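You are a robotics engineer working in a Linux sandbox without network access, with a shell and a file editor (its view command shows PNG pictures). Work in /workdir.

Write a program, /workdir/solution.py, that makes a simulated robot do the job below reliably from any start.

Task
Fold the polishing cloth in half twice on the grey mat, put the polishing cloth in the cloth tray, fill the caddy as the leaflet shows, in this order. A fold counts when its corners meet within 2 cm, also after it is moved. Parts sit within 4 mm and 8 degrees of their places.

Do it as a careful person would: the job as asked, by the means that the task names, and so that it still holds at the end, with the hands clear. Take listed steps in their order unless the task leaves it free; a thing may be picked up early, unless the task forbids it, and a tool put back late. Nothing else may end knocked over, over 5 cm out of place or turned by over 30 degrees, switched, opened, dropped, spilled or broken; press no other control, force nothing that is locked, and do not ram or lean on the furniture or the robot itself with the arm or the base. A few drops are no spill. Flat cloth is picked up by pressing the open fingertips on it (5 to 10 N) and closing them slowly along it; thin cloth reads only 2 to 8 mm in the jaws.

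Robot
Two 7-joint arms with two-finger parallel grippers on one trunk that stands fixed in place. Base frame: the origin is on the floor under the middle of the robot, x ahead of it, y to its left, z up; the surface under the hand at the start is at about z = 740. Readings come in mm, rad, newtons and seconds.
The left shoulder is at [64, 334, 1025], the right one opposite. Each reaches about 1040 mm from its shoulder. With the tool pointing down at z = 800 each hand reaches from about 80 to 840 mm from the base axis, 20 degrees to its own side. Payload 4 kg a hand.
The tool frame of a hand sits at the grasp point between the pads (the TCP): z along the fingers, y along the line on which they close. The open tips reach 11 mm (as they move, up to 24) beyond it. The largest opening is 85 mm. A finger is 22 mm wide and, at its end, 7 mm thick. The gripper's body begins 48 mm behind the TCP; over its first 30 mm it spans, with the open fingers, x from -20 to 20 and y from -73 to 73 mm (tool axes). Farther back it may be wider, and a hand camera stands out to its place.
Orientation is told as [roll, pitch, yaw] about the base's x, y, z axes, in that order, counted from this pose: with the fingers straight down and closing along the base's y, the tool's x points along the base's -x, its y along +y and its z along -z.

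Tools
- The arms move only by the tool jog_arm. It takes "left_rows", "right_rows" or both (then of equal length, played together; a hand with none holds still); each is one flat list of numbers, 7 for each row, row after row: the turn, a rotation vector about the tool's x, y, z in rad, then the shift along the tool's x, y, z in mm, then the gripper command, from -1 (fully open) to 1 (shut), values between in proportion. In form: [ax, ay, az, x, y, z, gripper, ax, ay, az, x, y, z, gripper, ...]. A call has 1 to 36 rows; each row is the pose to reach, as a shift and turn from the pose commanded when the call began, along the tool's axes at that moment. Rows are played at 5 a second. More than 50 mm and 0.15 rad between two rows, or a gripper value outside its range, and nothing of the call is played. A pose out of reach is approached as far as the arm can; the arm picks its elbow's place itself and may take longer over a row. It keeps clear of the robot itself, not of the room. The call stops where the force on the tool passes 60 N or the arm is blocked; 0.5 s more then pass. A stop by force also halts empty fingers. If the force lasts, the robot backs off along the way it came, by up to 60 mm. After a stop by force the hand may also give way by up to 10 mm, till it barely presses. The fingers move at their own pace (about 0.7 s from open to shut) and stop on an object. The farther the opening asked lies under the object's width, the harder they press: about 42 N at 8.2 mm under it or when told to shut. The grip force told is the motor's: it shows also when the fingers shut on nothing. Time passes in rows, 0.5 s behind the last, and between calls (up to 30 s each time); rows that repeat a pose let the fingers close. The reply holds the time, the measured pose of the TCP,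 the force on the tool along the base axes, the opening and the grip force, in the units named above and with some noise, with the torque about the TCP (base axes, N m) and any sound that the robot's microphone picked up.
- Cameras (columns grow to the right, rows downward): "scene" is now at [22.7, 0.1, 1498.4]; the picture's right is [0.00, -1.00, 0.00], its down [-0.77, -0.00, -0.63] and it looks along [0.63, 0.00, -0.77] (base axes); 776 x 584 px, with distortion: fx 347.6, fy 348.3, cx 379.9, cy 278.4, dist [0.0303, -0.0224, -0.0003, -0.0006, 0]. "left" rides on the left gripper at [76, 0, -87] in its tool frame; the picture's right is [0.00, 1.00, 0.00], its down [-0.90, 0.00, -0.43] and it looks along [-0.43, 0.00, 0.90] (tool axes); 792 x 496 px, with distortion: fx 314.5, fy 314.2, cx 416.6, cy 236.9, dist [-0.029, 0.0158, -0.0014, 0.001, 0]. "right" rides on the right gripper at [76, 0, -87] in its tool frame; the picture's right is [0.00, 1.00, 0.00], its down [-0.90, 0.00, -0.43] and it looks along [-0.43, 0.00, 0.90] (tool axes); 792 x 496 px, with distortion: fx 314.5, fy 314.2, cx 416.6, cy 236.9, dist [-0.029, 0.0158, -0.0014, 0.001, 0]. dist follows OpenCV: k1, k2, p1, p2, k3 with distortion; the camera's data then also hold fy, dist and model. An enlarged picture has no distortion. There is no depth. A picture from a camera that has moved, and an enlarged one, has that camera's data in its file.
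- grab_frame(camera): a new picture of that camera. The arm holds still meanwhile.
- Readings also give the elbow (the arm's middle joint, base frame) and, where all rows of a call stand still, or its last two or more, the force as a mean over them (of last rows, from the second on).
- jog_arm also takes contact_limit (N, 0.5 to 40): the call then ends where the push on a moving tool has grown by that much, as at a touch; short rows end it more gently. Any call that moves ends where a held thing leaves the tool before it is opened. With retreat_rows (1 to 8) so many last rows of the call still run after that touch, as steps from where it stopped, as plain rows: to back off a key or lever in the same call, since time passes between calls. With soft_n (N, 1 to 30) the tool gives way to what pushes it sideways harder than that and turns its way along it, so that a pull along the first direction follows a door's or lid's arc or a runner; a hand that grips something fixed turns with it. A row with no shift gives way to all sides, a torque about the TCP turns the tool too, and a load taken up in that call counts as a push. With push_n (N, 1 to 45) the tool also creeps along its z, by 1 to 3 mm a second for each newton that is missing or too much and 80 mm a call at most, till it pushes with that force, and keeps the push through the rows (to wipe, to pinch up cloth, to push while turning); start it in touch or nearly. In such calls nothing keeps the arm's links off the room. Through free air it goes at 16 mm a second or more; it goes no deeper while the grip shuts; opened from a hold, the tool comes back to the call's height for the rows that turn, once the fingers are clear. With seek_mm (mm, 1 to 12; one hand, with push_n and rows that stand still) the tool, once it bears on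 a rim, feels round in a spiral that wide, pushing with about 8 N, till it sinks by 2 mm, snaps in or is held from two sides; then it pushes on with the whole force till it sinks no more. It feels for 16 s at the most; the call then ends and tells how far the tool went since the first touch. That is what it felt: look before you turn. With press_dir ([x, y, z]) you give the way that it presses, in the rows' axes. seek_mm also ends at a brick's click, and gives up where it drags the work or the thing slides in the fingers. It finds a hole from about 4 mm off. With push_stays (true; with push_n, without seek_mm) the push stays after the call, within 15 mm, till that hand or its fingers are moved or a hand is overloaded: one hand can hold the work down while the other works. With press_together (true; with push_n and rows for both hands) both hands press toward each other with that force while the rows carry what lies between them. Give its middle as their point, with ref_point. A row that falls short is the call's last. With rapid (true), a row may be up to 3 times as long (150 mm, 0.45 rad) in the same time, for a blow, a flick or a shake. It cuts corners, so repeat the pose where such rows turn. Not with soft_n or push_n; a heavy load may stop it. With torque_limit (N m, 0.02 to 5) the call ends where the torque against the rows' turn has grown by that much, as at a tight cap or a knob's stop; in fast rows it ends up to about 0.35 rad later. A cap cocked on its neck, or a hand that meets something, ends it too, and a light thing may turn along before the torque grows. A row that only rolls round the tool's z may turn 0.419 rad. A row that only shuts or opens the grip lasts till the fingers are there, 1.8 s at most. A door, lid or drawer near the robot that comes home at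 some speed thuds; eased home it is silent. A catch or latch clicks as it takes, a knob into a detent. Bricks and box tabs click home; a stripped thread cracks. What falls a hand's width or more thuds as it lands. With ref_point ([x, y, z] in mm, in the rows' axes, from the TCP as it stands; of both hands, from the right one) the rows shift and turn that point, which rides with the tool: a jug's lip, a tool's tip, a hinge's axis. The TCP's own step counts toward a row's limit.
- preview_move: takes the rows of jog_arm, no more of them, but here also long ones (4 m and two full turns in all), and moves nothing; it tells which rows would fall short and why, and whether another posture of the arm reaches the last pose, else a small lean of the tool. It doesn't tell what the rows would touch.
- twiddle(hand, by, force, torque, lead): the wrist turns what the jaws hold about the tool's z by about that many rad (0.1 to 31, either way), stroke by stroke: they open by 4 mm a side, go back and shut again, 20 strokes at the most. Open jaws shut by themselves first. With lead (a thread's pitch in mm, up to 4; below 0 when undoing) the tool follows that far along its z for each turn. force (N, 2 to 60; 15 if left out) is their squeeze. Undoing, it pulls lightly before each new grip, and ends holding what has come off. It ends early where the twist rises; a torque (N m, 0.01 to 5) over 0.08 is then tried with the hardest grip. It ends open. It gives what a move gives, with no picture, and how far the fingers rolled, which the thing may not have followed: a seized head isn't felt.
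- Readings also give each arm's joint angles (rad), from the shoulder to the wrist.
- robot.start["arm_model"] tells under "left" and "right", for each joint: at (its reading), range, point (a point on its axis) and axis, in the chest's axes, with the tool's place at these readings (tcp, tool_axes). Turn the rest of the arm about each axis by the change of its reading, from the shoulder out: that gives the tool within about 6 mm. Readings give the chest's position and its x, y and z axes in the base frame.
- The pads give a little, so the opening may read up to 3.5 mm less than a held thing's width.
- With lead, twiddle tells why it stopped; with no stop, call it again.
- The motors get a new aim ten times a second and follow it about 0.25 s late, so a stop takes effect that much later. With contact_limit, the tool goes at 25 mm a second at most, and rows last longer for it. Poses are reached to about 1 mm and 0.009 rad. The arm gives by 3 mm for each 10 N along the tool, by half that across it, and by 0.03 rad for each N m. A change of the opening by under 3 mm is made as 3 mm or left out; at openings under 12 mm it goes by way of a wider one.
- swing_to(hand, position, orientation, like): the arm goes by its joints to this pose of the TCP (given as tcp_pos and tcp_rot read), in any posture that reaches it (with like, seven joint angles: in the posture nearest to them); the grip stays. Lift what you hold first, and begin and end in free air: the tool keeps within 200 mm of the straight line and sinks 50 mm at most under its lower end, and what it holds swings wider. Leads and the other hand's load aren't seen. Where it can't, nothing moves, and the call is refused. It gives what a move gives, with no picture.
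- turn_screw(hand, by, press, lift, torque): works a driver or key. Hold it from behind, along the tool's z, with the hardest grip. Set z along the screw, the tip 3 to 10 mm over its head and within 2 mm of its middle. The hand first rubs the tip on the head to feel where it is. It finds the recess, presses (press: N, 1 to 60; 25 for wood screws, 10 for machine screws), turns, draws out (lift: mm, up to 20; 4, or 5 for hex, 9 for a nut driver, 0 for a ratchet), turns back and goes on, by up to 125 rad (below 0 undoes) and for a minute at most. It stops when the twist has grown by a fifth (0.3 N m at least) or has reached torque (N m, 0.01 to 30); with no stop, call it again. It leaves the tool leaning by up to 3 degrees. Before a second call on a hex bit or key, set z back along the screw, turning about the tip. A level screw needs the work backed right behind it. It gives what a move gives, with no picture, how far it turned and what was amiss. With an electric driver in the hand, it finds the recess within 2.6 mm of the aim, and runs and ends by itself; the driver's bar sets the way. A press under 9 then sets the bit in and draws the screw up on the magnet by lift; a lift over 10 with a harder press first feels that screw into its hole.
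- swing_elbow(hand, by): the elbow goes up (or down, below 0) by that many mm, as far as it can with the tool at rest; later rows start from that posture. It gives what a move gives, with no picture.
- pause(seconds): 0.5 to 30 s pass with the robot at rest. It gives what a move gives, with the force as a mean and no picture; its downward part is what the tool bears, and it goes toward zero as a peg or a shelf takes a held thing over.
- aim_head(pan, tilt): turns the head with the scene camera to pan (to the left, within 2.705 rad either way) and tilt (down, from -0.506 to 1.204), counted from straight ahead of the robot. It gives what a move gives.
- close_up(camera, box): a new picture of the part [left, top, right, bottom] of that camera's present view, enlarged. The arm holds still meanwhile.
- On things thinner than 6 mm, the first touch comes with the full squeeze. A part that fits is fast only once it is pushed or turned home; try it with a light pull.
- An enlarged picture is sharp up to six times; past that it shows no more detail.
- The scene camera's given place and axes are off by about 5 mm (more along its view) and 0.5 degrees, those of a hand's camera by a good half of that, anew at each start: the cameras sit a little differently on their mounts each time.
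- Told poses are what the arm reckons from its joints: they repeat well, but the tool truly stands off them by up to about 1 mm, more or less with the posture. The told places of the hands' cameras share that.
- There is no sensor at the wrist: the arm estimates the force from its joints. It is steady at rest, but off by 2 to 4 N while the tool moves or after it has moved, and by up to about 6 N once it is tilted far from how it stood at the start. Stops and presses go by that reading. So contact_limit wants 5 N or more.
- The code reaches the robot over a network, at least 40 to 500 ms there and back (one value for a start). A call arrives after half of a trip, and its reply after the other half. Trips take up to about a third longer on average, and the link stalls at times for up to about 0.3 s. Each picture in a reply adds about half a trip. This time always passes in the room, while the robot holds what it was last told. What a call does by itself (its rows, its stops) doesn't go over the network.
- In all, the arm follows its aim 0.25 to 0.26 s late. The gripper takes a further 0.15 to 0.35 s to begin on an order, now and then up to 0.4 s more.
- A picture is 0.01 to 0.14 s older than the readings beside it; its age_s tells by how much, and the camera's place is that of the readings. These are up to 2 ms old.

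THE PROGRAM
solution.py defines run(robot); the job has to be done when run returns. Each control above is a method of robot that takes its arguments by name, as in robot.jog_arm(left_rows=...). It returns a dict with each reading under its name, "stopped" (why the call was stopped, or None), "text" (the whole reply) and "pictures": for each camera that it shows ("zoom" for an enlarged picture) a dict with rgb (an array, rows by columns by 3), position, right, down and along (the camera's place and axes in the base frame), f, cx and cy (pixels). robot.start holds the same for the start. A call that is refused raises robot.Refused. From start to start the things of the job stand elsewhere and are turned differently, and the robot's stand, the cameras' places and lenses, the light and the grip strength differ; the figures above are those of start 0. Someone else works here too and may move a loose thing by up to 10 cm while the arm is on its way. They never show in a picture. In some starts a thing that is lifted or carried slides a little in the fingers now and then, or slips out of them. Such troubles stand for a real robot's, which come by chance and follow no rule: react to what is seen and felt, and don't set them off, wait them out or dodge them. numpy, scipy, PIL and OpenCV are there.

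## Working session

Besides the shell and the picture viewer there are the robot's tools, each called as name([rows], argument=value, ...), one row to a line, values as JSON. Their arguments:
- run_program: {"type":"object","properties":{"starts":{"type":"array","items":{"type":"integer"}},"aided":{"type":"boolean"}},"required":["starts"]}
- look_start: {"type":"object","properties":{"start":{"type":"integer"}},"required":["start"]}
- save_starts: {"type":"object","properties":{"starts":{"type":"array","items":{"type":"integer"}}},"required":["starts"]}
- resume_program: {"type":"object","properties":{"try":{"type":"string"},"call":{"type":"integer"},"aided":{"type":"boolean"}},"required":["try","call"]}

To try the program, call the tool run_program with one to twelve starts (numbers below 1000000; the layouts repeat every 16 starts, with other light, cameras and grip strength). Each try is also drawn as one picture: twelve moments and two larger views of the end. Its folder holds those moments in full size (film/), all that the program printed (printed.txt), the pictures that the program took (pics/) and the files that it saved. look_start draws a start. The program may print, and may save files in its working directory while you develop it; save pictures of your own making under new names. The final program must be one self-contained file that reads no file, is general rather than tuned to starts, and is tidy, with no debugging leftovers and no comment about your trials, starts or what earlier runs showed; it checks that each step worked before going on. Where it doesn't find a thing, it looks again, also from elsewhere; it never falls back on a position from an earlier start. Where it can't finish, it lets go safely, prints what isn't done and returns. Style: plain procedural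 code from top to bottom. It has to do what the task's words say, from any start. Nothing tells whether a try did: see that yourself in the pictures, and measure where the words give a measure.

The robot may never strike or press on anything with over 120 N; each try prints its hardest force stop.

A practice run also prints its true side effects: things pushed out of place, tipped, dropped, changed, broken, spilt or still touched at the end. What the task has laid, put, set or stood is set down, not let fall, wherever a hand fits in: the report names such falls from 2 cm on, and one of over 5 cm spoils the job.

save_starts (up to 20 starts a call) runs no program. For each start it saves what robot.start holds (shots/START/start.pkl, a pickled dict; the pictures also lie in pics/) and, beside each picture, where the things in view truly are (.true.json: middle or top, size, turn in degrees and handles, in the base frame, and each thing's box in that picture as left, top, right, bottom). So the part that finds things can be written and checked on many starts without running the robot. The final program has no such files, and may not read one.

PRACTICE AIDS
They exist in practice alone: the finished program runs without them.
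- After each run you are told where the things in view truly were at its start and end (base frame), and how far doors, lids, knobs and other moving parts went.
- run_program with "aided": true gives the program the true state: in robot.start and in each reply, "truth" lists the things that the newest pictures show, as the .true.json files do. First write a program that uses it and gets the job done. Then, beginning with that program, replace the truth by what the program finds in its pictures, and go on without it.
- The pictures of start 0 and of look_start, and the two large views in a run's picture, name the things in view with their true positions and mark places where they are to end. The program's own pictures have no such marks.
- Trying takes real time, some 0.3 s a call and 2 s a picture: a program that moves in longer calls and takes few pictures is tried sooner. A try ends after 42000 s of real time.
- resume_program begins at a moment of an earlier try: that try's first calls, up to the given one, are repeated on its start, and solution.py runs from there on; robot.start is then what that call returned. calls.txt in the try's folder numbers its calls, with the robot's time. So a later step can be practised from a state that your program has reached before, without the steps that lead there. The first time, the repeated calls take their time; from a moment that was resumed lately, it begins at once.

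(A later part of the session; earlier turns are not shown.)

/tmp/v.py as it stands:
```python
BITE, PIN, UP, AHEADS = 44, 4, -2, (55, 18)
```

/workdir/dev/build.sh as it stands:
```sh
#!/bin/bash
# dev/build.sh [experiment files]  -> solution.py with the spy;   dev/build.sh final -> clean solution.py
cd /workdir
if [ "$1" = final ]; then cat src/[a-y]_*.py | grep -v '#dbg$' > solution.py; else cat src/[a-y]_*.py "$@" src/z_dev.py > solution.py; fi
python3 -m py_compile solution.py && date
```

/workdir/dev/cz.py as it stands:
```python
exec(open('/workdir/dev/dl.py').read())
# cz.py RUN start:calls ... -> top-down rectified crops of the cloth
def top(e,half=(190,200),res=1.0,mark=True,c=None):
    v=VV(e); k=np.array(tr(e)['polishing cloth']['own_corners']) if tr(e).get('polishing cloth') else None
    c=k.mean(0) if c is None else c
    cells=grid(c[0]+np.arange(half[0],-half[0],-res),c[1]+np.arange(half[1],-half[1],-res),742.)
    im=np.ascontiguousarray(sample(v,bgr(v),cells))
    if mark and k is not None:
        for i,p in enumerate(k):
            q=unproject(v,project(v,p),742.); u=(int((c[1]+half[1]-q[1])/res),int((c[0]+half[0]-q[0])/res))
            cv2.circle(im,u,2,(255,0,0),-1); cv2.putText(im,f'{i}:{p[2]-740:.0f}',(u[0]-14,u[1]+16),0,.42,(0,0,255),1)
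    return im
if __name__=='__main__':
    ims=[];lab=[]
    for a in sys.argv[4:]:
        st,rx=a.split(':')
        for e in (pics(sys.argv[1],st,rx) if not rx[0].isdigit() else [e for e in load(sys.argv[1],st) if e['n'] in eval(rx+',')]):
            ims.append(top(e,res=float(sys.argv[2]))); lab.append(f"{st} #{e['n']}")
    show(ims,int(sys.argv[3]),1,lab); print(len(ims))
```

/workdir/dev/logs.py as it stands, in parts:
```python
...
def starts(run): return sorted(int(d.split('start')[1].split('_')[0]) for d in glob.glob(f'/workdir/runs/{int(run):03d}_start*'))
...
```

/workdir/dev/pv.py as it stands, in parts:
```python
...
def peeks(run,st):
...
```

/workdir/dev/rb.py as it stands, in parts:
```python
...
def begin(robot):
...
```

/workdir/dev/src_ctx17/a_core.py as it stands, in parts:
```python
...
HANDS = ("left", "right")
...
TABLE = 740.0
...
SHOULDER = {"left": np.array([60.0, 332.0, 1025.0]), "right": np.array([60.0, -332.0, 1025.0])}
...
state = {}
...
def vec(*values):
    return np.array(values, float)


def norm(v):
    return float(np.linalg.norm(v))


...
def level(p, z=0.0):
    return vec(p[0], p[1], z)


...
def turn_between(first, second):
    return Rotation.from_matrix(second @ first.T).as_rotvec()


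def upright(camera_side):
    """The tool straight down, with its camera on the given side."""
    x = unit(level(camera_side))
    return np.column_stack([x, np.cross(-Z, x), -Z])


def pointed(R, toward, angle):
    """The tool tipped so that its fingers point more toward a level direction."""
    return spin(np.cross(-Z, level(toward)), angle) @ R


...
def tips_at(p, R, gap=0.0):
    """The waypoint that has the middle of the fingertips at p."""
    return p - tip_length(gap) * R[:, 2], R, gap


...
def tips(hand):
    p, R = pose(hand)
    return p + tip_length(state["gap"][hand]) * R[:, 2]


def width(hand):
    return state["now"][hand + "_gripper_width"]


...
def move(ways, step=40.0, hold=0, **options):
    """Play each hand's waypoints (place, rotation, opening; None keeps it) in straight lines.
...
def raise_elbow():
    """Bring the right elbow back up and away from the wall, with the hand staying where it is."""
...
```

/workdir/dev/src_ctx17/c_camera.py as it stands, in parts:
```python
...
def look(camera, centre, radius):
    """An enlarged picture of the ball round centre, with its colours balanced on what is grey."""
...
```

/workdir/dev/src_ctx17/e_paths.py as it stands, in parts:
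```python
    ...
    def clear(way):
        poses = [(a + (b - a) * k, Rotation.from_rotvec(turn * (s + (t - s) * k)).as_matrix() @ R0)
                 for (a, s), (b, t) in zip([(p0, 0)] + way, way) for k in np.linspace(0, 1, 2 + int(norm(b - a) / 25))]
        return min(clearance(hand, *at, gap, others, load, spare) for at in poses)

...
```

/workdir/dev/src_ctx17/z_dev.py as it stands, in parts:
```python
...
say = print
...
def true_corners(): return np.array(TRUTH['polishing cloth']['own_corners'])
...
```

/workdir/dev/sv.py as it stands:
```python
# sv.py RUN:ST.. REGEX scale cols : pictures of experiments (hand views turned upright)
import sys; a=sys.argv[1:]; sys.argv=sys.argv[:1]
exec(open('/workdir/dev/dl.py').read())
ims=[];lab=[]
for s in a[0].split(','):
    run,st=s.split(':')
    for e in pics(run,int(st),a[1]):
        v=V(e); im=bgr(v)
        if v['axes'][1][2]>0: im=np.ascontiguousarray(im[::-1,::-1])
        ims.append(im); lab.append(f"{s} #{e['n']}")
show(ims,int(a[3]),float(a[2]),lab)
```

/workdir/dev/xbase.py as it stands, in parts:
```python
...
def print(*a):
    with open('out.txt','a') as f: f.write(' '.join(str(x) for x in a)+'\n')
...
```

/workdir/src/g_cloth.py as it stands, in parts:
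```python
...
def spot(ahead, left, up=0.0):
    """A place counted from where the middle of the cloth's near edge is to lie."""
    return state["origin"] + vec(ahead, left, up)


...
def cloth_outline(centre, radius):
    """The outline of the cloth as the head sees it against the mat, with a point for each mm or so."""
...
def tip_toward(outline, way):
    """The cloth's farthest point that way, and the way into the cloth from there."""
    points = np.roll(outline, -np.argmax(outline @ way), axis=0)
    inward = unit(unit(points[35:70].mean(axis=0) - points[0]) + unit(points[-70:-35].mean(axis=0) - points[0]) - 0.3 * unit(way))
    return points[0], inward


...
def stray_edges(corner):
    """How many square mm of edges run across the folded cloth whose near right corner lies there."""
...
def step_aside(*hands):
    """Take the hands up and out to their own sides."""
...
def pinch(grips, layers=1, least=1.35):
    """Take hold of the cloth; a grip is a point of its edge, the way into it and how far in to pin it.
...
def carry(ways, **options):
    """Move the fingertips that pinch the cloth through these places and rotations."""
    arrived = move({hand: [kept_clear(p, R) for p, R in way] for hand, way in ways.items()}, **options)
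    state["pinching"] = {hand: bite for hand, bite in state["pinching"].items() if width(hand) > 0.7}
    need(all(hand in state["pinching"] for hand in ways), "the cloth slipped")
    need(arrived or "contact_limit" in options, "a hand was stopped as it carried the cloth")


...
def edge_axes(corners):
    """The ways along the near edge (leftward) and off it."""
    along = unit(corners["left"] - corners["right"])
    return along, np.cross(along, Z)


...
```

```bash
cd /workdir; cat > dev/ks.py <<'EOF'
# ks.py RUN : corner offsets at each tag (L1,L2,L3 relative to L0) and the pinch widths
import sys; a=sys.argv[1:]; sys.argv=sys.argv[:1]
exec(open('/workdir/dev/pv.py').read())
import re,ast
for run in a[:1]:
  for st in (starts(run) if len(a)==1 else map(int,a[1:])):
    S=[s for s in peeks(run,st) if s['k'] is not None and s['layers']==2]
    if not S: continue
    l=[s for s in S if s['side']==1][-1]; r=[s for s in S if s['side']==-1][-1]
    L=(r['want'][1],r['want'][0],l['want'][0],l['want'][1]); print(st,'L',[int(x) for x in L]); on=False; w=[]
    for line in open(f'/workdir/runs/{run}_start{st}/out.txt'):
        t=line.split()
        if line.startswith('K once'): on=True
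        if not on: continue
        if t[0] in('W','depth','flap'): w.append(' '.join(t))
        if t[0]=='rub': w.append('rub'+t[3])
        if t[0]=='K' and t[1] in('wiped','flap','twice','tray'):
            k=np.array(ast.literal_eval(t[2]),float)
            print('   ','; '.join(w)); w=[]
            print('      ',t[1],'L0',k[L[0]][:2].astype(int),*[(k[i]-k[L[0]]).astype(int) for i in L[1:]],t[-1])
EOF
python3 dev/ks.py 064
```

```text
1392 L [2, 1, 0, 3]
    depth 146.49 3.23; W 2 8.00; W 2 6.50; W 5.50 3.20; flap 50
       flap L0 [   3 -167] [-2  7  6] [-1 -5 12] [28 73  6] 83.40
    
       wiped L0 [   3 -167] [-2  7  6] [-1 -5 12] [28 73  6] 83.40
    flap 0
       flap L0 [   1 -163] [-2  8  7] [-1 -8  3] [  6 -16  23] 29.90
    
       twice L0 [   1 -163] [-2  8  7] [-1 -8  3] [  6 -16  23] 29.90
    W 4 6.80; rub[-8,-6,0]; rub[1,17,0]
       tray L0 [ 88 254] [-2  4  5] [-4 -2  7] [-4  1 19] 19.40
1393 L [2, 1, 0, 3]
    depth 150.92 -1.02; W 2 12.20; W 2 3.10; W 12.20 3.10; flap 393
       flap L0 [ -19 -162] [5 7 6] [ 0  6 19] [28 96  7] 100.20
    
       wiped L0 [ -19 -162] [5 7 6] [ 0  6 19] [28 96  7] 100.20
    flap 174
       flap L0 [ -19 -162] [7 8 2] [-5  3 15] [72 81  5] 110.10
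    flap 162
       flap L0 [ -19 -162] [8 9 2] [-6  3 13] [74 79  5] 110.60
    rub[-46,-35,0]; rub[0,14,0]; rub[-37,1,0]; rub[0.07,4.3,0]; rub[-14,0,0]
       twice L0 [ -27 -163] [8 9 2] [-43  11   1] [30 55  5] 85.30
1395 L [0, 3, 2, 1]
    depth 152.60 -2.00; W 2 12.50; W 2 8.40; W 12.50 3.60; flap 269
       flap L0 [  -1 -155] [5 7 9] [ 2 14 28] [32 86  5] 91.90
    
       wiped L0 [  -1 -155] [5 7 9] [ 2 14 28] [32 86  5] 91.90
    flap 0
       flap L0 [  -2 -154] [1 3 9] [-3  5 18] [26 26 34] 50.10
    rub[-6,-36,0]
       twice L0 [  -2 -154] [-1  0  7] [-6 -3 12] [-6 -6 22] 23.60
    W 4 8.80
       tray L0 [ 89 252] [2 1 8] [-4 -2 18] [41 54  4] 73.20
1397 L [2, 1, 0, 3]
    depth 153.75 -0.17; W 2 10.80; W 2 4.70; W 4.00 4.70; flap 20
       flap L0 [ -19 -159] [3 6 6] [ 5  4 22] [20 12 22] 32.10
    
       wiped L0 [ -19 -159] [3 6 6] [ 5  4 22] [20 12 22] 32.10
    flap 157
       flap L0 [ -19 -180] [ 18 -12   0] [ 23 -47   0] [ 45 -50  27] 72.50
    flap 0
       flap L0 [  -7 -205] [ 26 -17   0] [ 20 -17   1] [ 52 -40  35] 74.40
1398 L [2, 1, 0, 3]
1400 L [2, 1, 0, 3]
    depth 145.85 -0.85; W 2 6.70; W 2 3.10; W 2.90 2.90; flap 125
       flap L0 [ -13 -157] [7 4 5] [ 6 -3 35] [42 50 17] 67.50
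    
       wiped L0 [ -13 -157] [7 4 5] [ 6 -3 35] [42 50 17] 67.50
    flap 0
       flap L0 [ -14 -155] [9 5 2] [  0 -26   1] [ 22 -21  19] 35.90
    rub[-0,19,0]; rub[-35,-0,0]; rub[-0,12,0]; rub[-4.37,-0.01,0]; rub[-0,23,0]; rub[-26,-0,0]; rub[31,0,0]; rub[0.02,-6.3,0]; rub[17,9,0]
       twice L0 [ -14 -155] [8 7 1] [-12 -31   0] [ -8 -10  21] 43.00
1402 L [2, 1, 0, 3]
    depth 151.55 1.90; W 2 6.70; W 2 3.70; W 3.30 3.30; flap 82
       flap L0 [ -16 -160] [5 6 8] [-2  5 18] [36 76  8] 84.50
    
       wiped L0 [ -16 -160] [5 6 8] [-2  5 18] [36 76  8] 84.50
    flap 0
       flap L0 [ -16 -160] [2 2 7] [-8  2  5] [37 24 30] 56.00
    rub[-21,-20,0]
       twice L0 [ -16 -160] [-2  0  5] [-16  -4   1] [10  6 20] 33.70
    W 4 5.20; rub[-0.02,4.59,0]; rub[-24,-0,0]
       tray L0 [ 97 257] [-4  0  6] [-23   2   1] [-10  12  28] 32.10
1403 L [2, 1, 0, 3]
    depth 145.23 4.22; W 2 3.20; W 2 7.70; W 2.90 3.50; flap 412
       flap L0 [   2 -171] [-2  8  9] [-1 16 30] [20  5 23] 34.00
    
       wiped L0 [   2 -171] [-2  8  9] [-1 16 30] [20  5 23] 34.00
    flap 0
       flap L0 [   2 -171] [-5  2  8] [-5  3 19] [18 -5 12] 25.30
    rub[-0.23,3.74,0]; rub[-21,-1,0]
       twice L0 [   2 -171] [-7  0  6] [-16   4  16] [-2 -2 13] 23.00
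    W 4 6.10; rub[-0,19,0]; rub[-16,-0,0]; rub[10,0,0]; rub[0,-6.05,0]
       tray L0 [ 91 255] [-1 -4  5] [-15   0  12] [-17   9  12] 22.70
1404 L [2, 1, 0, 3]
    depth 150.32 0.59; W 2 11.20; W 2 5.10; W 10.90 4.80; flap 537
       flap L0 [ -15 -157] [-3  2  6] [-8 -1 23] [63 66 23] 97.60
    
       wiped L0 [ -15 -157] [-3  2  6] [-8 -1 23] [63 66 23] 97.60
    flap 0
       flap L0 [ -15 -158] [2 0 1] [-11 -14  10] [ -4 -18  21] 27.90
    rub[4,17,0]; rub[5,14,0]
       twice L0 [ -15 -158] [2 0 1] [-10 -11   9] [-7 -4 17] 18.80
    W 4 4.80; rub[-1,-11,0]
       tray L0 [ 93 251] [12 -9  0] [  3 -22  12] [ 2 -6 16] 25.20
1405 L [2, 1, 0, 3]
    depth 145.39 -2.00; W 2 6.80; W 2 4.30; W 3.60 4.30; flap 0
       flap L0 [   2 -163] [ 2  6 10] [ -5 -28   7] [ 19 -16  28] 37.40
    
       wiped L0 [   2 -163] [ 2  6 10] [ -5 -28   7] [ 19 -16  28] 37.40
    flap 0
       flap L0 [   2 -168] [-4 -1  6] [ -4 -35   1] [  4 -33  11] 35.20
    rub[0,38,0]; rub[30,1,0]; rub[9,24,0]; rub[12,9,0]
       twice L0 [   2 -168] [-5 -2  6] [  0 -36   2] [ 0 -2 14] 36.10
    W 4 2.50
       tray L0 [103 238] [0 1 6] [ 16 -27  24] [19 13 12] 41.90
1406 L [3, 2, 1, 0]
    depth 145.47 -0.29; W 2 4.40; W 2 3.30; W 4.00 3.30; flap 0
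       flap L0 [ -11 -152] [-1  6  4] [12  8  6] [-1 28 33] 43.30
    
       wiped L0 [ -11 -152] [-1  6  4] [12  8  6] [-1 28 33] 43.30
    flap 0
       flap L0 [ -12 -152] [-1  6  3] [2 0 5] [-4 10 14] 17.70
    rub[4.04,-0.03,0]; rub[-0,-16,0]
       twice L0 [ -13 -152] [0 4 2] [ 4 -8  3] [-2 -5 14] 15.10
    W 4 3.30
       tray L0 [ 86 251] [0 2 5] [ 8 -1  6] [ 2  8 16] 18.00
1407 L [2, 1, 0, 3]
    depth 145.64 0.90; W 2 8.10; W 2 4.80; W 5.30 4.50; flap 0
       flap L0 [ -24 -170] [3 9 6] [ 0  6 18] [22 24 40] 51.60
    
       wiped L0 [ -24 -170] [3 9 6] [ 0  6 18] [22 24 40] 51.60
    flap 0
       flap L0 [ -24 -170] [-4  4  6] [-7  1  8] [-2 -5 15] 15.90
    
       twice L0 [ -24 -170] [-4  4  6] [-7  1  8] [-2 -5 15] 15.90
    W 4 7.30
       tray L0 [ 80 256] [0 4 7] [-3  1  9] [ 1  8 11] 13.60
```

```bash
cd /workdir; cat dev/tops.py; python3 dev/tops.py 064 stray
```

```text
# tops.py RUN REGEX starts.. : rectified head pictures (last match each unless REGEX ends with *)
import sys; a=sys.argv[1:]; sys.argv=sys.argv[:1]
exec(open('/workdir/dev/cz.py').read().split("if __name__")[0])
import pickle
ims=[];lab=[]
for st in a[2:] or starts(a[0]):
    for rx in a[1].split(','):
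        P=pics(a[0],int(st),rx)
        if not P: continue
        e=P[-1]; o=pickle.loads(e['state'])['origin']
        if 'flap' in rx: ims.append(top(e,half=(105,105),res=0.6,c=o+vec(65,-80,0)))
        else: ims.append(top(e,half=(125,190),res=0.85,c=o+vec(70,0,0)))
        lab.append(f"{st} #{e['n']}")
show(ims,4 if 'flap' in a[1] and ',' not in a[1] else 3,1,lab)
```

View /workdir/view/a.png

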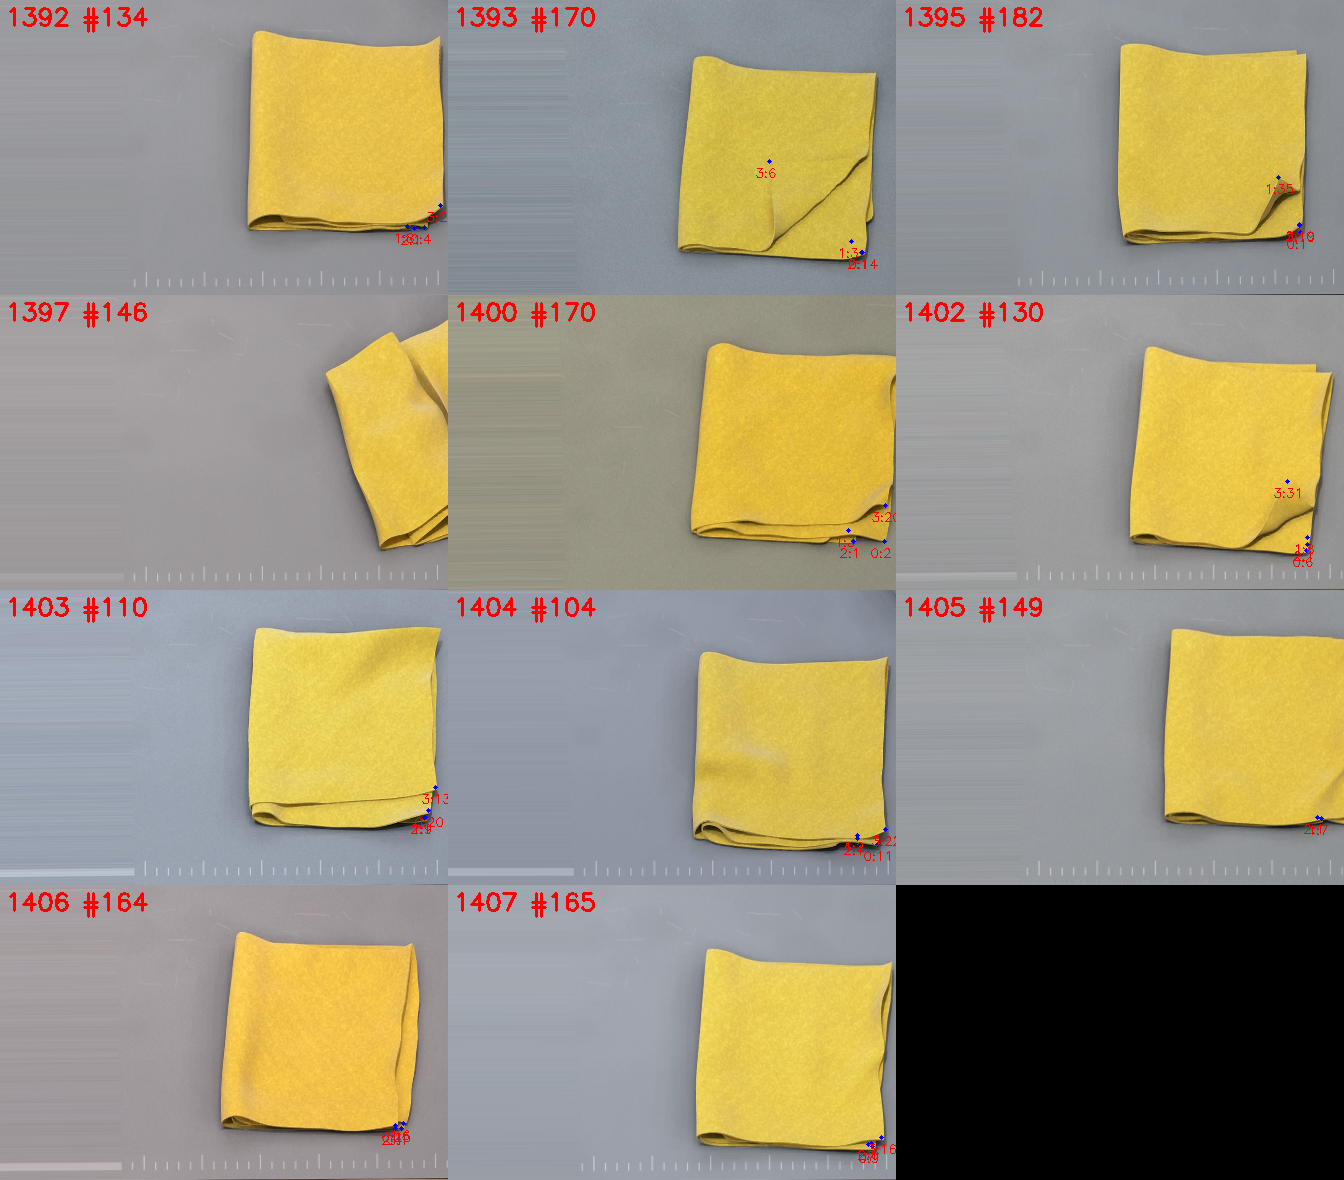

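```bash
cd /workdir; for s in 1392 1393 1395 1397 1400 1402 1403 1404 1405 1406 1407; do echo $s $(grep -E '^(behind|corner)' runs/064_start$s/out.txt | tr '\n' ' '); done; python3 dev/sv.py $(echo 1392 1393 1395 1397 1400 1402 1403 1404 1405 1406 1407 | sed 's/\([0-9]*\)/064:\1/g; s/ /,/g') left_behind 0.5 4
```

```text
1392 corner [10,-0,0] behind 0.00 [[-25,30,10],[-60,-234,-30],[-59,-242,-36],[-17,32,6]]
1393 corner [10,-4,0] behind 0.08 [[-50,32,23],[-72,-231,-31],[-77,-238,-37],[-27,40,-19]]
1395 corner [8,-1,0] behind 0.00 [[-49,-252,-39],[-23,10,-16],[-39,21,2],[-44,-245,-29]]
1397 corner [15,-6,0] behind 0.00 [[-45,24,15],[-64,-236,-27],[-68,-242,-36],[-38,11,8]]
1400 corner [14,-8,0] behind 0.00 [[-49,14,21],[-63,-236,-31],[-71,-241,-37],[-22,14,-13]]
1402 corner [12,-2,0] behind 0.00 [[-44,25,22],[-66,-239,-29],[-71,-245,-37],[-20,21,6]]
1403 corner [22,2,0] behind 0.00 [[-40,31,20],[-68,-242,-27],[-66,-250,-36],[-32,31,-3]]
1404 corner [12,-0,0] behind 0.00 [[-35,31,22],[-72,-239,-31],[-69,-242,-37],[-19,28,7]]
1405 corner [26,1,0] behind 0.00 [[-37,28,-2],[-73,-233,-26],[-75,-239,-36],[-27,15,-0]]
1406 corner [10,-2,0] behind 0.00 [[-40,31,-4],[-35,-13,31],[-66,-239,-30],[-65,-246,-36]]
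1407 corner [10,-2,0] behind 0.00 [[-39,19,4],[-63,-233,-30],[-66,-242,-37],[-36,7,-13]]
```

View /workdir/view/a.png

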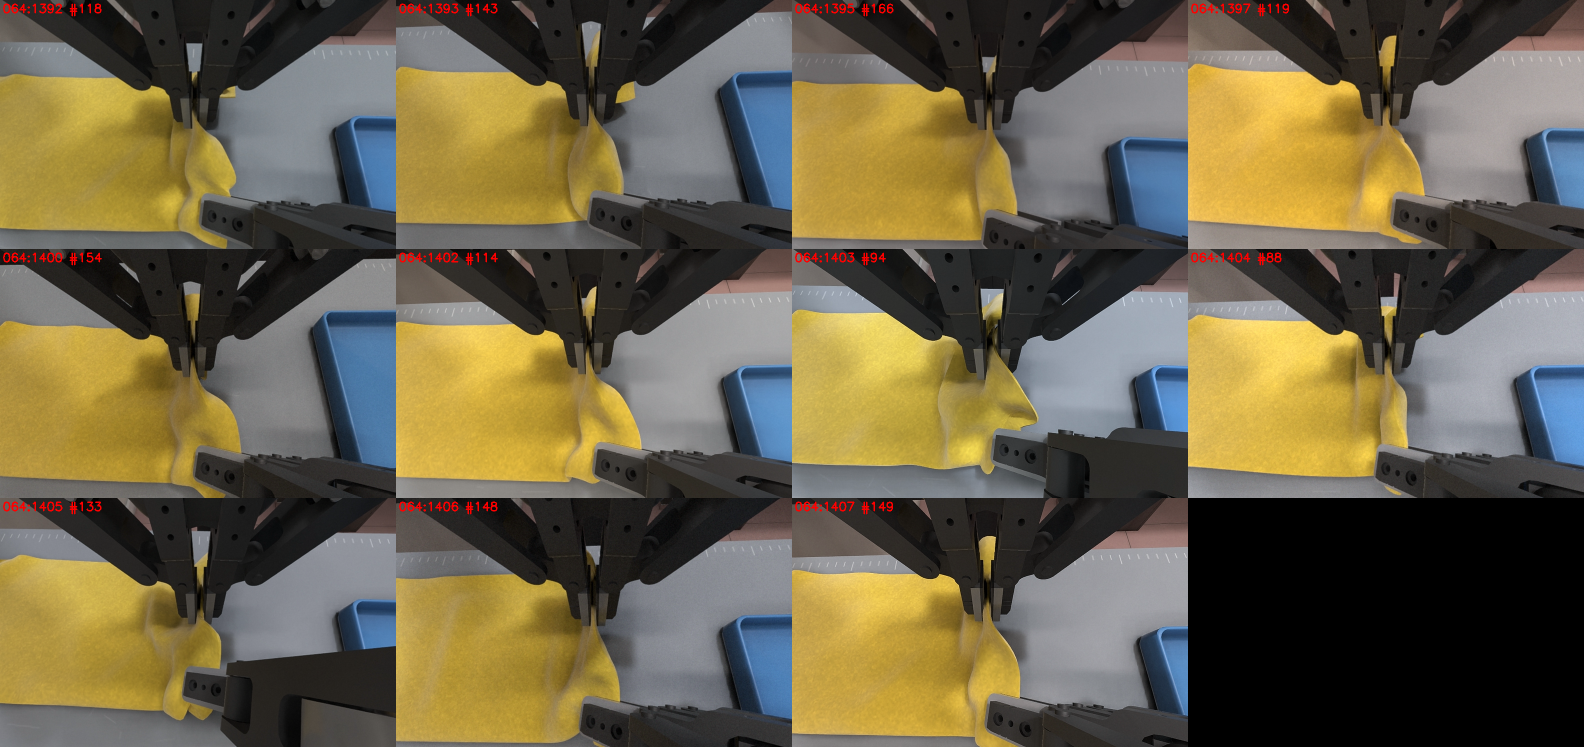

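```bash
cd /workdir; sed -n 1,253p src/a_core.py
```

```text
"""Fold the polishing cloth twice, lay it in the tray, then fill the cleaning caddy.

Lengths are in mm, angles in rad, places in the robot's base frame.
"""
import cv2
import numpy as np
from scipy import ndimage
from scipy.fft import irfft2, rfft2
from scipy.optimize import least_squares, minimize
from scipy.spatial.distance import cdist
from scipy.spatial.transform import Rotation

HANDS = ("left", "right")
SIDE = {"left": 1, "right": -1}
OTHER = {"left": "right", "right": "left"}
X, Y, Z = np.eye(3)
TOOL_DOWN = np.diag([-1.0, 1.0, -1.0])
TABLE = 740.0
OPEN = 85.0

SHOULDER = {"left": np.array([60.0, 332.0, 1025.0]), "right": np.array([60.0, -332.0, 1025.0])}
UPPER_ARM, FOREARM, WRIST_TO_TCP = 421.0, 314.5, 309.5
JOINT_SIGN = {"left": np.array([-1, 1, 1, 1, 1, 1, 1]), "right": np.array([1, 1, -1, 1, -1, 1, -1])}
JOINT_LIMIT = np.array([3.054, 2.199, 3.054, 2.53, 3.054, 2.042, 3.054])

MAT = (690, 910)
TRAY = (230, 22)
LEAFLET = 420
CLOTH = 315
CADDY = (204, 58, 28)
COLOURS = {"teal": (187, 19, 0.17), "red": (9, 16, 0.55), "green": (135, 32, 0.2), "yellow": (48, 14, 0.38), "blue": (209, 13, 0.33)}
# In the leaflet's order. Shapes are rings (height, radius) from the foot up; a hole is (place along the caddy, diameter).
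PARTS = {
    "cleaner bottle": {
        "colour": "teal", "width": 34, "squeeze": 28, "middle": 44, "grip": 72, "slope": 0, "label": True,
        "hole": (76, 35.6),
        "shape": [("colour", [(0, 17), (28, 17)]), ("unsure", [(28, 17), (68, 17)]), ("colour", [(68, 17), (76, 17), (82, 11)]),
                  ("white", [(82, 9.5), (97, 9.5), (112, 6.5)])]},
    "dust blower": {
        "colour": "red", "width": 50, "squeeze": 40, "middle": 57, "grip": 59, "slope": 0.2, "label": False,
        "hole": (18, 29.6),
        "shape": [("black", [(0, 14), (26, 14)]),
                  ("colour", [(26, 14), (33, 20), (44, 24), (57, 25), (70, 24.5), (81, 21), (89, 13)]),
                  ("black", [(89, 9), (98, 4)]), ("black", [(98, 4), (128, 2)])]},
    "swab tube": {
        "colour": "green", "width": 24, "squeeze": 19, "middle": 42, "grip": 72, "slope": 0, "label": True,
        "hole": (-38, 24.6),
        "shape": [("colour", [(0, 11.5), (30, 11.5)]), ("white", [(30, 11.5), (61, 11.5)]), ("colour", [(61, 11.5), (68, 11.5)]),
                  ("colour", [(68, 12.5), (83, 12.5)])]},
    "lens brush": {
        "colour": "yellow", "width": 17, "squeeze": 9, "middle": 42, "grip": 64, "slope": 0, "label": False,
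        "hole": (-84, 19),
        "shape": [("colour", [(0, 8.6), (84, 8.6)]), ("unsure", [(84, 6), (98, 6)]), ("black", [(98, 6), (115, 7.5), (125, 5)])]},
}
HOLE_DEPTH = 23

state = {}


class Failed(Exception):
    """A step did not work out."""


def need(condition, trouble):
    if not condition:
        raise Failed(trouble)


# ---------------------------------------------------------------- geometry

def vec(*values):
    return np.array(values, float)


def norm(v):
    return float(np.linalg.norm(v))


def unit(v):
    return np.asarray(v, float) / (norm(v) + 1e-12)


def level(p, z=0.0):
    return vec(p[0], p[1], z)


def heading(angle):
    return vec(np.cos(angle), np.sin(angle), 0)


def bearing(v):
    return float(np.arctan2(v[1], v[0]))


def wrap(angle):
    return (angle + np.pi) % (2 * np.pi) - np.pi


def spin(axis, angle):
    return Rotation.from_rotvec(unit(axis) * angle).as_matrix()


def turn_between(first, second):
    return Rotation.from_matrix(second @ first.T).as_rotvec()


def upright(camera_side):
    """The tool straight down, with its camera on the given side."""
    x = unit(level(camera_side))
    return np.column_stack([x, np.cross(-Z, x), -Z])


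def pointed(R, toward, angle):
    """The tool tipped so that its fingers point more toward a level direction."""
    return spin(np.cross(-Z, level(toward)), angle) @ R


def tip_length(gap):
    """How far the fingertips reach beyond the TCP at this opening."""
    return 24 - 57.15 + np.sqrt(57.15 ** 2 - (gap / 2 - 6.2) ** 2)


def tips_at(p, R, gap=0.0):
    """The waypoint that has the middle of the fingertips at p."""
    return p - tip_length(gap) * R[:, 2], R, gap


# ---------------------------------------------------------------- arms

def pose(hand):
    now = state["now"]
    R = Rotation.from_euler("xyz", now[hand + "_tcp_rot"]).as_matrix() @ TOOL_DOWN
    return np.array(now[hand + "_tcp_pos"], float), R


def tips(hand):
    p, R = pose(hand)
    return p + tip_length(state["gap"][hand]) * R[:, 2]


def width(hand):
    return state["now"][hand + "_gripper_width"]


def joints(hand):
    return np.array(state["now"][hand + "_joint angles"])


def move(ways, step=40.0, hold=0, **options):
    """Play each hand's waypoints (place, rotation, opening; None keeps it) in straight lines.

    Returns whether the hands got there.
    """
    ways = {hand: way if isinstance(way, list) else [way] for hand, way in ways.items()}
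    last = {hand: (*state["aim"][hand], state["gap"][hand]) for hand in ways}
    rows = {hand: [] for hand in ways}
    for goals in zip(*ways.values()):
        count, legs = 1, {}
        for hand, goal in zip(ways, goals):
            goal = (*goal, None, None)
            p, R, gap = (old if new is None else new for old, new in zip(last[hand], goal))
            turn = Rotation.from_matrix(last[hand][1].T @ R).as_rotvec()
            count = max(count, int(np.ceil(max(norm(p - last[hand][0]) / step, norm(turn) / 0.145))))
            legs[hand] = (*last[hand][:2], p - last[hand][0], turn, gap)
            last[hand] = (p, R, gap)
        for hand, (p, R, shift, turn, gap) in legs.items():
            rows[hand] += [(p + shift * k, R @ Rotation.from_rotvec(turn * k).as_matrix(), gap)
                           for k in np.arange(1, count + 1) / count]
    rows = {hand: played + played[-1:] * hold for hand, played in rows.items()}
    while rows[hand]:
        count = safe_rows(rows.get("right", []), 92)
        if count == 0:
            raise_elbow()
            count = safe_rows(rows["right"], 92) or min(safe_rows(rows["right"], 62), 4)
            need(count, "the right elbow would come too near the wall")
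        lists = {}
        for hand in ways:
            p0, R0 = state["aim"][hand]
            lists[hand + "_rows"] = [
                float(number) for p, R, gap in rows[hand][:count]
                for number in (*Rotation.from_matrix(R0.T @ R).as_rotvec(), *R0.T @ (p - p0), 1 - 2 * gap / OPEN)]
        state["now"] = now = state["robot"].jog_arm(**lists, **options)
        arrived = not now["stopped"] and "out of reach" not in now["text"]
        for hand in ways:
            p, R, state["gap"][hand] = rows[hand][:count][-1]
            state["aim"][hand] = (p, R) if arrived and "push_n" not in options else pose(hand)
            del rows[hand][:count]
        if not arrived:
            return False
    return True


def arm_at(hand, angles):
    """The tool's place and rotation, the joints' places and their axes at these joint angles."""
    model, R, shift, points, axes = state["arms"][hand], np.eye(3), state["now"]["chest position"], [], []
    for at, point, axis, angle in zip(model["at"], model["point"], model["axis"], angles):
        points.append(R @ point + shift)
        axes.append(R @ axis)
        turn = spin(axes[-1], angle - at)
        R, shift = turn @ R, turn @ (shift - points[-1]) + points[-1]
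    return R @ model["tcp"] + shift, R @ np.transpose(model["tool_axes"]), np.array(points), np.array(axes)


def elbow_strayed(hand):
    """How far the elbow is from its highest place."""
    return norm(state["now"][hand + "_elbow"] - posture(hand, *state["aim"][hand])[1])


def raise_elbow():
    """Bring the right elbow back up and away from the wall, with the hand staying where it is."""
    if elbow_strayed("right") > 25:
        if pose("right")[0][2] > 930 and "right" not in state["pinching"]:
            swing("right", *state["aim"]["right"])
        elif joints("right")[5] > 0.25:
            state["now"] = state["robot"].swing_elbow(hand="right", by=150)


def safe_rows(rows, margin):
    """How many of these rows the right arm can play, by the least joint motion, before its elbow nears the wall."""
    angles, wall = joints("right"), state.get("wall", -490)
    first = arm_at("right", angles)[2][3, 1]
    for count, (p, R, _) in enumerate(rows[:36]):
        for _ in range(3):
            at, turned, points, axes = arm_at("right", angles)
            slopes = np.hstack([np.cross(axes, at - points) / 1000, axes]).T
            angles = angles + np.linalg.lstsq(slopes, np.append((p - at) / 1000, turn_between(turned, R)), rcond=0.01)[0]
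        if points[3, 1] < min(np.clip(posture("right", p, R)[1][1] - 20, wall + 62, wall + margin), max(first - 2, wall + 56)):
            return count
    return 36


def swing(hand, p, R):
    """Go by the joints to a pose in free air, ending with the elbow up."""
    rot = Rotation.from_matrix(R @ TOOL_DOWN).as_euler("xyz")
    state["now"] = now = state["robot"].swing_to(hand=hand, position=[float(v) for v in p], orientation=list(map(float, rot)),
                                                 like=[float(v) for v in posture(hand, p, R)[0]])
    state["aim"][hand] = pose(hand)
    need(not now["stopped"], f"the {hand} arm was stopped on its way")


def posture(hand, p, R):
    """Joint angles, elbow place and room to the arm's limits (rad) at a pose, with the elbow up."""
    wrist, shoulder = p - WRIST_TO_TCP * R[:, 2], SHOULDER[hand]
    span, line = norm(wrist - shoulder), unit(wrist - shoulder)
    hinge = unit(np.cross(Z, line))
    along = min((UPPER_ARM ** 2 - FOREARM ** 2 + span ** 2) / (2 * span), UPPER_ARM)
    upper = along * line + np.sqrt(UPPER_ARM ** 2 - along ** 2) * np.cross(line, hinge)
    fore = unit(wrist - shoulder - upper)
    M = np.array([np.cross(hinge, fore), hinge, fore]) @ R @ np.diag([-1.0, -1.0, 1.0])
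    angles = vec(bearing(line), np.arctan2(upper @ unit(level(line)), upper[2]), 0, np.arccos(np.clip(fore @ unit(upper), -1, 1)),
                 np.arctan2(M[1, 2], M[0, 2]), np.arccos(np.clip(M[2, 2], -1, 1)), np.arctan2(M[2, 1], -M[2, 0]))
    room = min(*(JOINT_LIMIT - np.abs(angles)), angles[3] - 0.1, angles[5] - 0.2)
    return angles * JOINT_SIGN[hand], shoulder + upper, room
```

```bash
cd /workdir; cat dev/rb.py dev/r10.py dev/v.sh dev/k1.py; cat dev/res.py; for s in 1392 1393 1395 1397 1400 1402 1403 1404 1405 1406 1407; do echo $s $(grep -E '^(origin|bounds)' runs/064_start$s/out.txt | tr '\n' ' '); done; grep -A12 '^behind' runs/064_start1392/out.txt | cut -c1-330
```

```text
CASES = {1390: ("042", 89), 1381: ('042', 144), 1377: ('042', 145), 1380: ('042', 150), 1382: ('042', 166)}
def begin(robot):
    st = int(re.search(r'start(\d+)', os.getcwd()).group(1)); run, n = CASES[st]
    restore(robot, run, st, n); P = []
    with open(f'/workdir/runs/{run}_start{st}/peeks.pkl', 'rb') as f:
        while True:
            try: P.append(pickle.load(f))
            except EOFError: break
    P = [p for p in P if p['n'] <= n]
    l, r = ([p for p in P if p['layers'] == 2 and p['side'] == s][-1] for s in (1, -1))
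    state['L'] = [r['want'][1], r['want'][0], l['want'][0], l['want'][1]]; state['want'] = {1: l['want'], -1: r['want']}
    return st, l, r
def L(name):
    k = true_corners()[state['L']]; note('L', name, k[1:] - k[0], round(cdist(k, k).max(), 1), 'L0', k[0] - state['origin'])
    say(name, np.round(k[1:] - k[0]).astype(int).tolist(), round(cdist(k, k).max(), 1), 'K', round((k[1] + k[2] - k[3] - k[0])[1]))
def side_pose(hand, centre, angle=2.75, out=160, up=70, tip=0.7):
    outward = heading(angle * SIDE[hand]); R = pointed(upright(outward), -outward, tip)
    move({hand: (centre + out * outward + up * Z - R @ state["cameras"][hand]["place"], R, OPEN)}, step=48, hold=1)

def scoop(hand, edge, inward, bite, outer, inner, last=0, spare=14):
    R0, gap = closing_along(hand, inward), bite + spare
    def at(opening, height=0):
        tilt = min((inner - outer) / (opening + 7), 0.35)
        return tips_at(ground(edge) + (bite - opening / 2) * inward + (height + outer + (opening / 2 + 7) * tilt) * Z, pointed(R0, inward, tilt), opening)
    move({hand: [at(gap, 100), at(gap, 30)]}, step=48)
    move({hand: at(gap)}, step=6, hold=1, contact_limit=22); f = state['now'][hand + '_wrist_force'][2]
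    move({hand: [at(opening) for opening in np.linspace(gap, last, 8)[1:]]}, hold=2)
    say('F', f, state['now'][hand + '_wrist_force'][2], 'W', width(hand), 'z', tips(hand)[2].round(1)); state['pinching'][hand] = bite

def experiment(robot):
    st, l, r = begin(robot)
    corners = {p['hand']: p['low'] for p in (l, r)}
    fold_again(corners, 4.5, BITE); L('patted')
    if MORE:
        match_top_corner("right", corners["right"], edge_axes(corners)[0], (-1, -4.5), 6); L('twice'); put_in_tray(); L('tray')
    say([l.split()[1:] for l in open('out.txt') if l[:2] in ('W ', 'F ') or l[:5] in ('flap ', 'error')])
#!/bin/bash
# v.sh 'python line' files... : build an experiment
cd /workdir; echo "$1" > /tmp/v.py; shift; dev/build.sh dev/res.py "$@" /tmp/v.py

LIMIT = 70 * 60
def experiment(robot):
    note_start(robot); attempt(get_ready, tries=3)
    for k in range(2):
        if succeeds(fold_cloth) or robot.n > 130: break
        succeeds(free_hands)
    print(state.get('trouble'))


def restore(robot, run, st, n):
    d = f'/workdir/runs/{run}_start{st}/'; L = []
    with open(d + 'log.pkl', 'rb') as f:
        while len(L) < n: L.append(pickle.load(f))
    S = pickle.load(open('/workdir/shots/5/start.pkl', 'rb')); now = robot.start
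    if 'left_tcp_pos' not in now: now = [e['r'] for e in L if 'left_tcp_pos' in e['r']][-1]
    for e in L:
        for t in e['r'].get('truth') or []: TRUTH.setdefault('_', 0); TRUTH[t['name']] = t
    if 'state' in L[-1]: state.update(pickle.loads(L[-1]['state']))
    else:
        txt = open(d + 'out.txt').read(); F, W = map(float, re.search(r'calib .* (\S+) (\S+)\n', txt).groups())
        state.update(front=F, wall=W, origin=vec(*eval(re.search(r'origin (\S+)', txt).group(1))), parts={}, seated=set(), tried=[], held=None, pinching={},
                     fix=[e['fix'] for e in L if 'fix' in e][-1], tray=vec(*eval(re.search(r'calib (\S+)', txt).group(1))[0]), arms=S['arm_model']); state['tray turn'] = 0.
    state.update(robot=robot, now=S, cameras={})
    for hand in HANDS:
        view, (p, R) = view_of(S['pictures'][hand]), pose(hand)
        state['cameras'][hand] = dict(view, place=R.T @ (view['place'] - p), axes=view['axes'] @ R)
    state['cameras']['scene'] = view_of(robot.grab_frame(camera='scene')['pictures']['scene'])
    state['now'] = now; state['aim'] = {h: pose(h) for h in HANDS}; state['gap'] = {}
    for h in HANDS: state['gap'][h] = (1 - [e['kw'][h + '_rows'][-1] for e in L if h + '_rows' in e['kw']][-1]) * OPEN / 2
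def K(tag):
    look('scene', level(true_corners().mean(0), 745) + 30 * X, 60 + np.ptp(true_corners()[:, 1]) / 2.6); k = true_corners()
    note('K', tag, k - state['origin'], round(TRUTH['polishing cloth']['top_z'] - 740), *[round(state['now'][h + '_wrist_force'][2], 1) for h in HANDS]); return k
1392 bounds 402.36 -486.57 [832,75,740] [853,-344,740] origin [455,-23,740] 399.90
1393 bounds 314.88 -480.40 [825,182,740] [685,-214,740] origin [395,-22,740] 297.47
1395 bounds 395.85 -489.10 [804,109,740] [812,-311,740] origin [453,-23,740] 398.36
1397 bounds 392.00 -488.53 [832,93,740] [808,-326,740] origin [454,-24,740] 398.97
1400 bounds 249.85 -547.47 [689,-81,740] [691,-501,740] origin [368,-76,740] 248.34
1402 bounds 353.36 -490.67 [851,46,740] [760,-364,740] origin [402,-26,740] 347.34
1403 bounds 401.41 -530.41 [894,107,740] [877,-312,740] origin [453,-74,740] 397.75
1404 bounds 389.40 -483.50 [846,-18,740] [861,-437,740] origin [453,-21,740] 398.40
1405 bounds 351.97 -584.97 [805,86,740] [739,-328,740] origin [403,-126,740] 348.13
1406 bounds 356.27 -529.94 [821,-24,740] [836,-444,740] origin [404,-76,740] 348.85
1407 bounds 346.01 -488.92 [794,149,740] [770,-271,740] origin [402,-23,740] 346.90
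behind 0.00 [[-25,30,10],[-60,-234,-30],[-59,-242,-36],[-17,32,6]]
#119 [235 1959] jog_a carry<fold_again<fold_cloth |l [583.4,-126.0,777.8] F[0,-2,2] w5.5 e[410,231,1237] j1.15 |r [519.5,-139.2,779.6] F[1,0,1] w3.2 e[352,-320,1328] j0.74 
W 5.50 3.20
#120 [236 1980] jog_a fold_again<fold_cloth<succeeds |l [583.2,-125.7,780.3] F[0,-3,0] w25.6 e[408,232,1239] j1.16 |r [519.6,-139.5,782.2] F[0,0,0] w26.4 e[350,-319,1330] j0.74 
#121 [239 1996] jog_a fold_again<fold_cloth<succeeds |l [585.2,-137.9,834.4] F[1,-1,-1] w25.6 e[385,222,1269] j1.22 |r [521.4,-191.0,837.2] F[0,0,1] w26.4 e[312,-345,1361] j0.75 
#122 [243 2002] jog_a step_aside<stray_edges<fold_again |l [475.9,277.1,929.6] F[0,-1,0] w29.6 e[218,315,1414] j0.75 |r [476.5,-325.7,931.4] F[0,-1,0] w30.0 e[215,-325,1416] j0.74 
#123 [243 2004] close stray_edges<fold_again<fold_cloth scene
flap 50
K flap [[2,-172,13],[1,-160,7],[3,-167,1],[31,-94,7]] 24.00 83.40
K wiped [[2,-172,13],[1,-160,7],[3,-167,1],[31,-94,7]] 24.00 83.40
#124 [246 2011] jog_a iron<fold_again<fold_cloth |l [493.4,-47.7,789.5] F[0,-1,1] w0.0 e[370,268,1302] j0.79 |r [510.7,-161.7,813.2] F[0,1,3] w0.0 e[309,-238,1351] j0.83 
#125 [247 2021] jog_a iron<fold_again<fold_cloth |l [494.8,-49.4,769.6] F[1,-1,12] w0.0 e[385,271,1286] j0.79 
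#126 [248 2028] jog_a iron<fold_again<fold_cloth |r [506.4,-127.4,793.3] F[1,1,4] w0.0 e[317,-216,1338] j0.85 
```

```bash
cd /workdir
cat > dev/r18.py <<'EOF'

def T(name):
    look('scene', tips('right') + 40 * Y, 110); k = true_corners()[state['L']]
    say(name, np.round(k[2:] - tips('right')).astype(int).tolist(), 'rel0', np.round(k[1:] - k[0]).astype(int).tolist(), 'W', width('left'), width('right'), 'e', round(state['now']['right_elbow'][1] - state['wall']))
def flip(corners, beyond, bite):
    along, back = edge_axes(corners)
    step_aside(*HANDS)
    outline = cloth_outline(spot(80, 0), 200)
    def rim(outline, corner, outward, ahead):
        points = outline[np.abs((outline - corner) @ back - ahead) < 6]
        return corner + ahead * back + np.max((points - corner) @ outward) * outward
    depth = np.max(((outline - corners["left"]) @ back)[(corners["left"] - outline) @ along < 60], initial=0) - 7
    pinch({"left": (rim(outline, corners["left"], along, depth - 14), -along, 44)}, layers=2, least=3.1)
    carry({"left": [(tips("left") + 14 * Z, pointed(pointed(upright(back), -back, 0.2), -along, 0.9))]})
    drawn = cloth_outline(corners["left"] + vec(60, -40, 0), 120)
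    pinch({"right": (rim(drawn, tip_toward(drawn, along - back)[0], along, NEAR), -along, bite)}, layers=2, least=3.1)
    starts = {hand: (tips(hand), state["aim"][hand][1]) for hand in HANDS}
    ends = {"left": rim(outline, corners["right"], -along, depth - 22) + (52 - beyond) * along + 2 * Z,
            "right": corners["right"] + (NEAR + 6) * back + (LAND - beyond) * along}
    short = (norm(level(ends["left"] - SHOULDER["left"])) - 690) / 290
    level_last = pointed(upright(back), back, np.clip(short / 2, 0, 0.15))
    lasts = {"left": pointed(pointed(upright(back), back, np.clip(short / 2, -0.1, 0.2)), -along, max(short + 0.1, 0.64)),
             "right": pointed(level_last, along, TILT)}
    def ways(steps):
        return {hand: [(level(p, TABLE) + share * (ends[hand] - level(p, TABLE)) + (up + (hand == 'right') * UP * share) * Z,
                        Rotation.from_rotvec(turn_between(R, lasts[hand]) * (min(share * 1.6, 1) if hand == 'right' else share)).as_matrix() @ R) for share, up in steps]
                for hand, (p, R) in starts.items()}
    carry(ways([(0.1, 38)]), step=30, hold=1); T('lift')
    carry(ways(((0.3, 74), (0.5, 90))), step=30, hold=1); T('apex'); raise_elbow()
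    carry(ways(((0.7, 76), (0.88, 45), (1, 17))), step=30, hold=1); T('down')
    p = tips('right')
    move({"left": (state["aim"]["left"][0] + 3 * Z, None, 26), "right": tips_at(p + 4 * Z, state['aim']['right'][1], 26)}, hold=1); T('open')
    state["pinching"].clear()
    wiped = state["aim"]["left"][0] - 52 * along - 6 * Z
    last = tips_at(level(p, TABLE + 14) - 58 * along, pointed(level_last, along, 0.36), 26)
    move({"left": [(wiped,), (wiped + vec(0, 40, 60),)], "right": [last, (last[0] + 60 * Z,)]}, step=15); T('wiped')
    stray_edges(corners["right"])
def experiment(robot):
    st, l, r = begin(robot)
    corners = {p['hand']: p['low'] for p in (l, r)}
    flip(corners, 4.5, BITE)
    say([l.split()[1:] for l in open('out.txt') if l[:2] in ('W ', 'F ') or l[:5] in ('flap ', 'error')])
EOF
dev/v.sh "BITE, NEAR, LAND, TILT, UP = 44, 54, 60, 0.9, 3" dev/rb.py dev/r18.py
```

```text
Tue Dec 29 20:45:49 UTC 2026
```

resume_program(try="042_start1390", call=89, aided=true)

```text
start 1390: the program ran to its end; ended at 214 s after 26 calls; force stops 0; side effects: none; picture: runs/065_start1390/film.png
truly, at the start (base frame, mm): polishing cloth middle [563.0, -33.0, 759.0], its own corners [[649.0, -15.0, 743.0], [618.0, -108.0, 742.0], [484.0, -33.0, 741.0], [527.0, 87.0, 741.0]], 28% lying open; grey mat top [698.0, -85.0, 740.0], turned -90.0 degrees; tray top [568.0, 250.0, 744.0], turned -90.0 degrees; four-hole caddy middle [666.0, -343.0, 754.0], turned 112.0 degrees; cleaner bottle middle [579.0, -508.0, 796.0], turned 113.0 degrees; dust blower middle [503.0, -362.0, 804.0], turned 32.0 degrees; swab tube middle [458.0, -501.0, 782.0], turned 83.0 degrees; lens brush middle [427.0, -301.0, 748.0], turned 107.0 degrees; cloth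 tray middle [568.0, 250.0, 751.0], turned -90.0 degrees
truly, at the end (base frame, mm): polishing cloth middle [482.0, -154.0, 746.0], its own corners [[412.0, -226.0, 747.0], [416.0, -229.0, 747.0], [416.0, -227.0, 741.0], [420.0, -207.0, 748.0]], 25% lying open; grey mat top [698.0, -85.0, 740.0], turned -90.0 degrees; tray top [568.0, 250.0, 744.0], turned -90.0 degrees; four-hole caddy middle [666.0, -343.0, 754.0], turned 112.0 degrees; cleaner bottle middle [579.0, -508.0, 796.0], turned 113.0 degrees; dust blower middle [503.0, -362.0, 804.0], turned 32.0 degrees; swab tube middle [458.0, -501.0, 782.0], turned 83.0 degrees; lens brush middle [392.0, -363.0, 748.0], turned 90.0 degrees; cloth tray middle [568.0, 250.0, 751.0], turned -90.0 degrees; scrap tray middle [638.0, 480.0, 754.0], turned -90.0 degrees
lift [[-43, 20, 32], [-43, 18, 18]] rel0 [[0, -1, 5], [10, 261, 68], [10, 259, 54]] W 3.2 3.6 e 404
apex [[-51, -14, 27], [-42, 2, 26]] rel0 [[0, -1, 5], [4, 146, 117], [13, 162, 116]] W 3.2 3.6 e 118
down [[-52, -11, 27], [-38, -6, 24]] rel0 [[0, -1, 5], [6, 47, 45], [20, 52, 42]] W 3.2 3.6 e 134
open [[-57, -26, 17], [-41, -22, 13]] rel0 [[0, -1, 5], [1, 32, 39], [17, 36, 35]] W 25.9 26.3 e 135
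wiped [[-67, 0, -67], [-59, 19, -66]] rel0 [[0, -2, 6], [-4, 1, 6], [4, 20, 7]] W 26.3 26.3 e 209
[['9.80'], ['2', '9.70'], ['6.90'], ['2', '4.00'], ['300']]
```

```bash
cd /workdir; python3 dev/sv.py 065:1390 'T<|stray' 0.62 3
```

```text
(no output)
```

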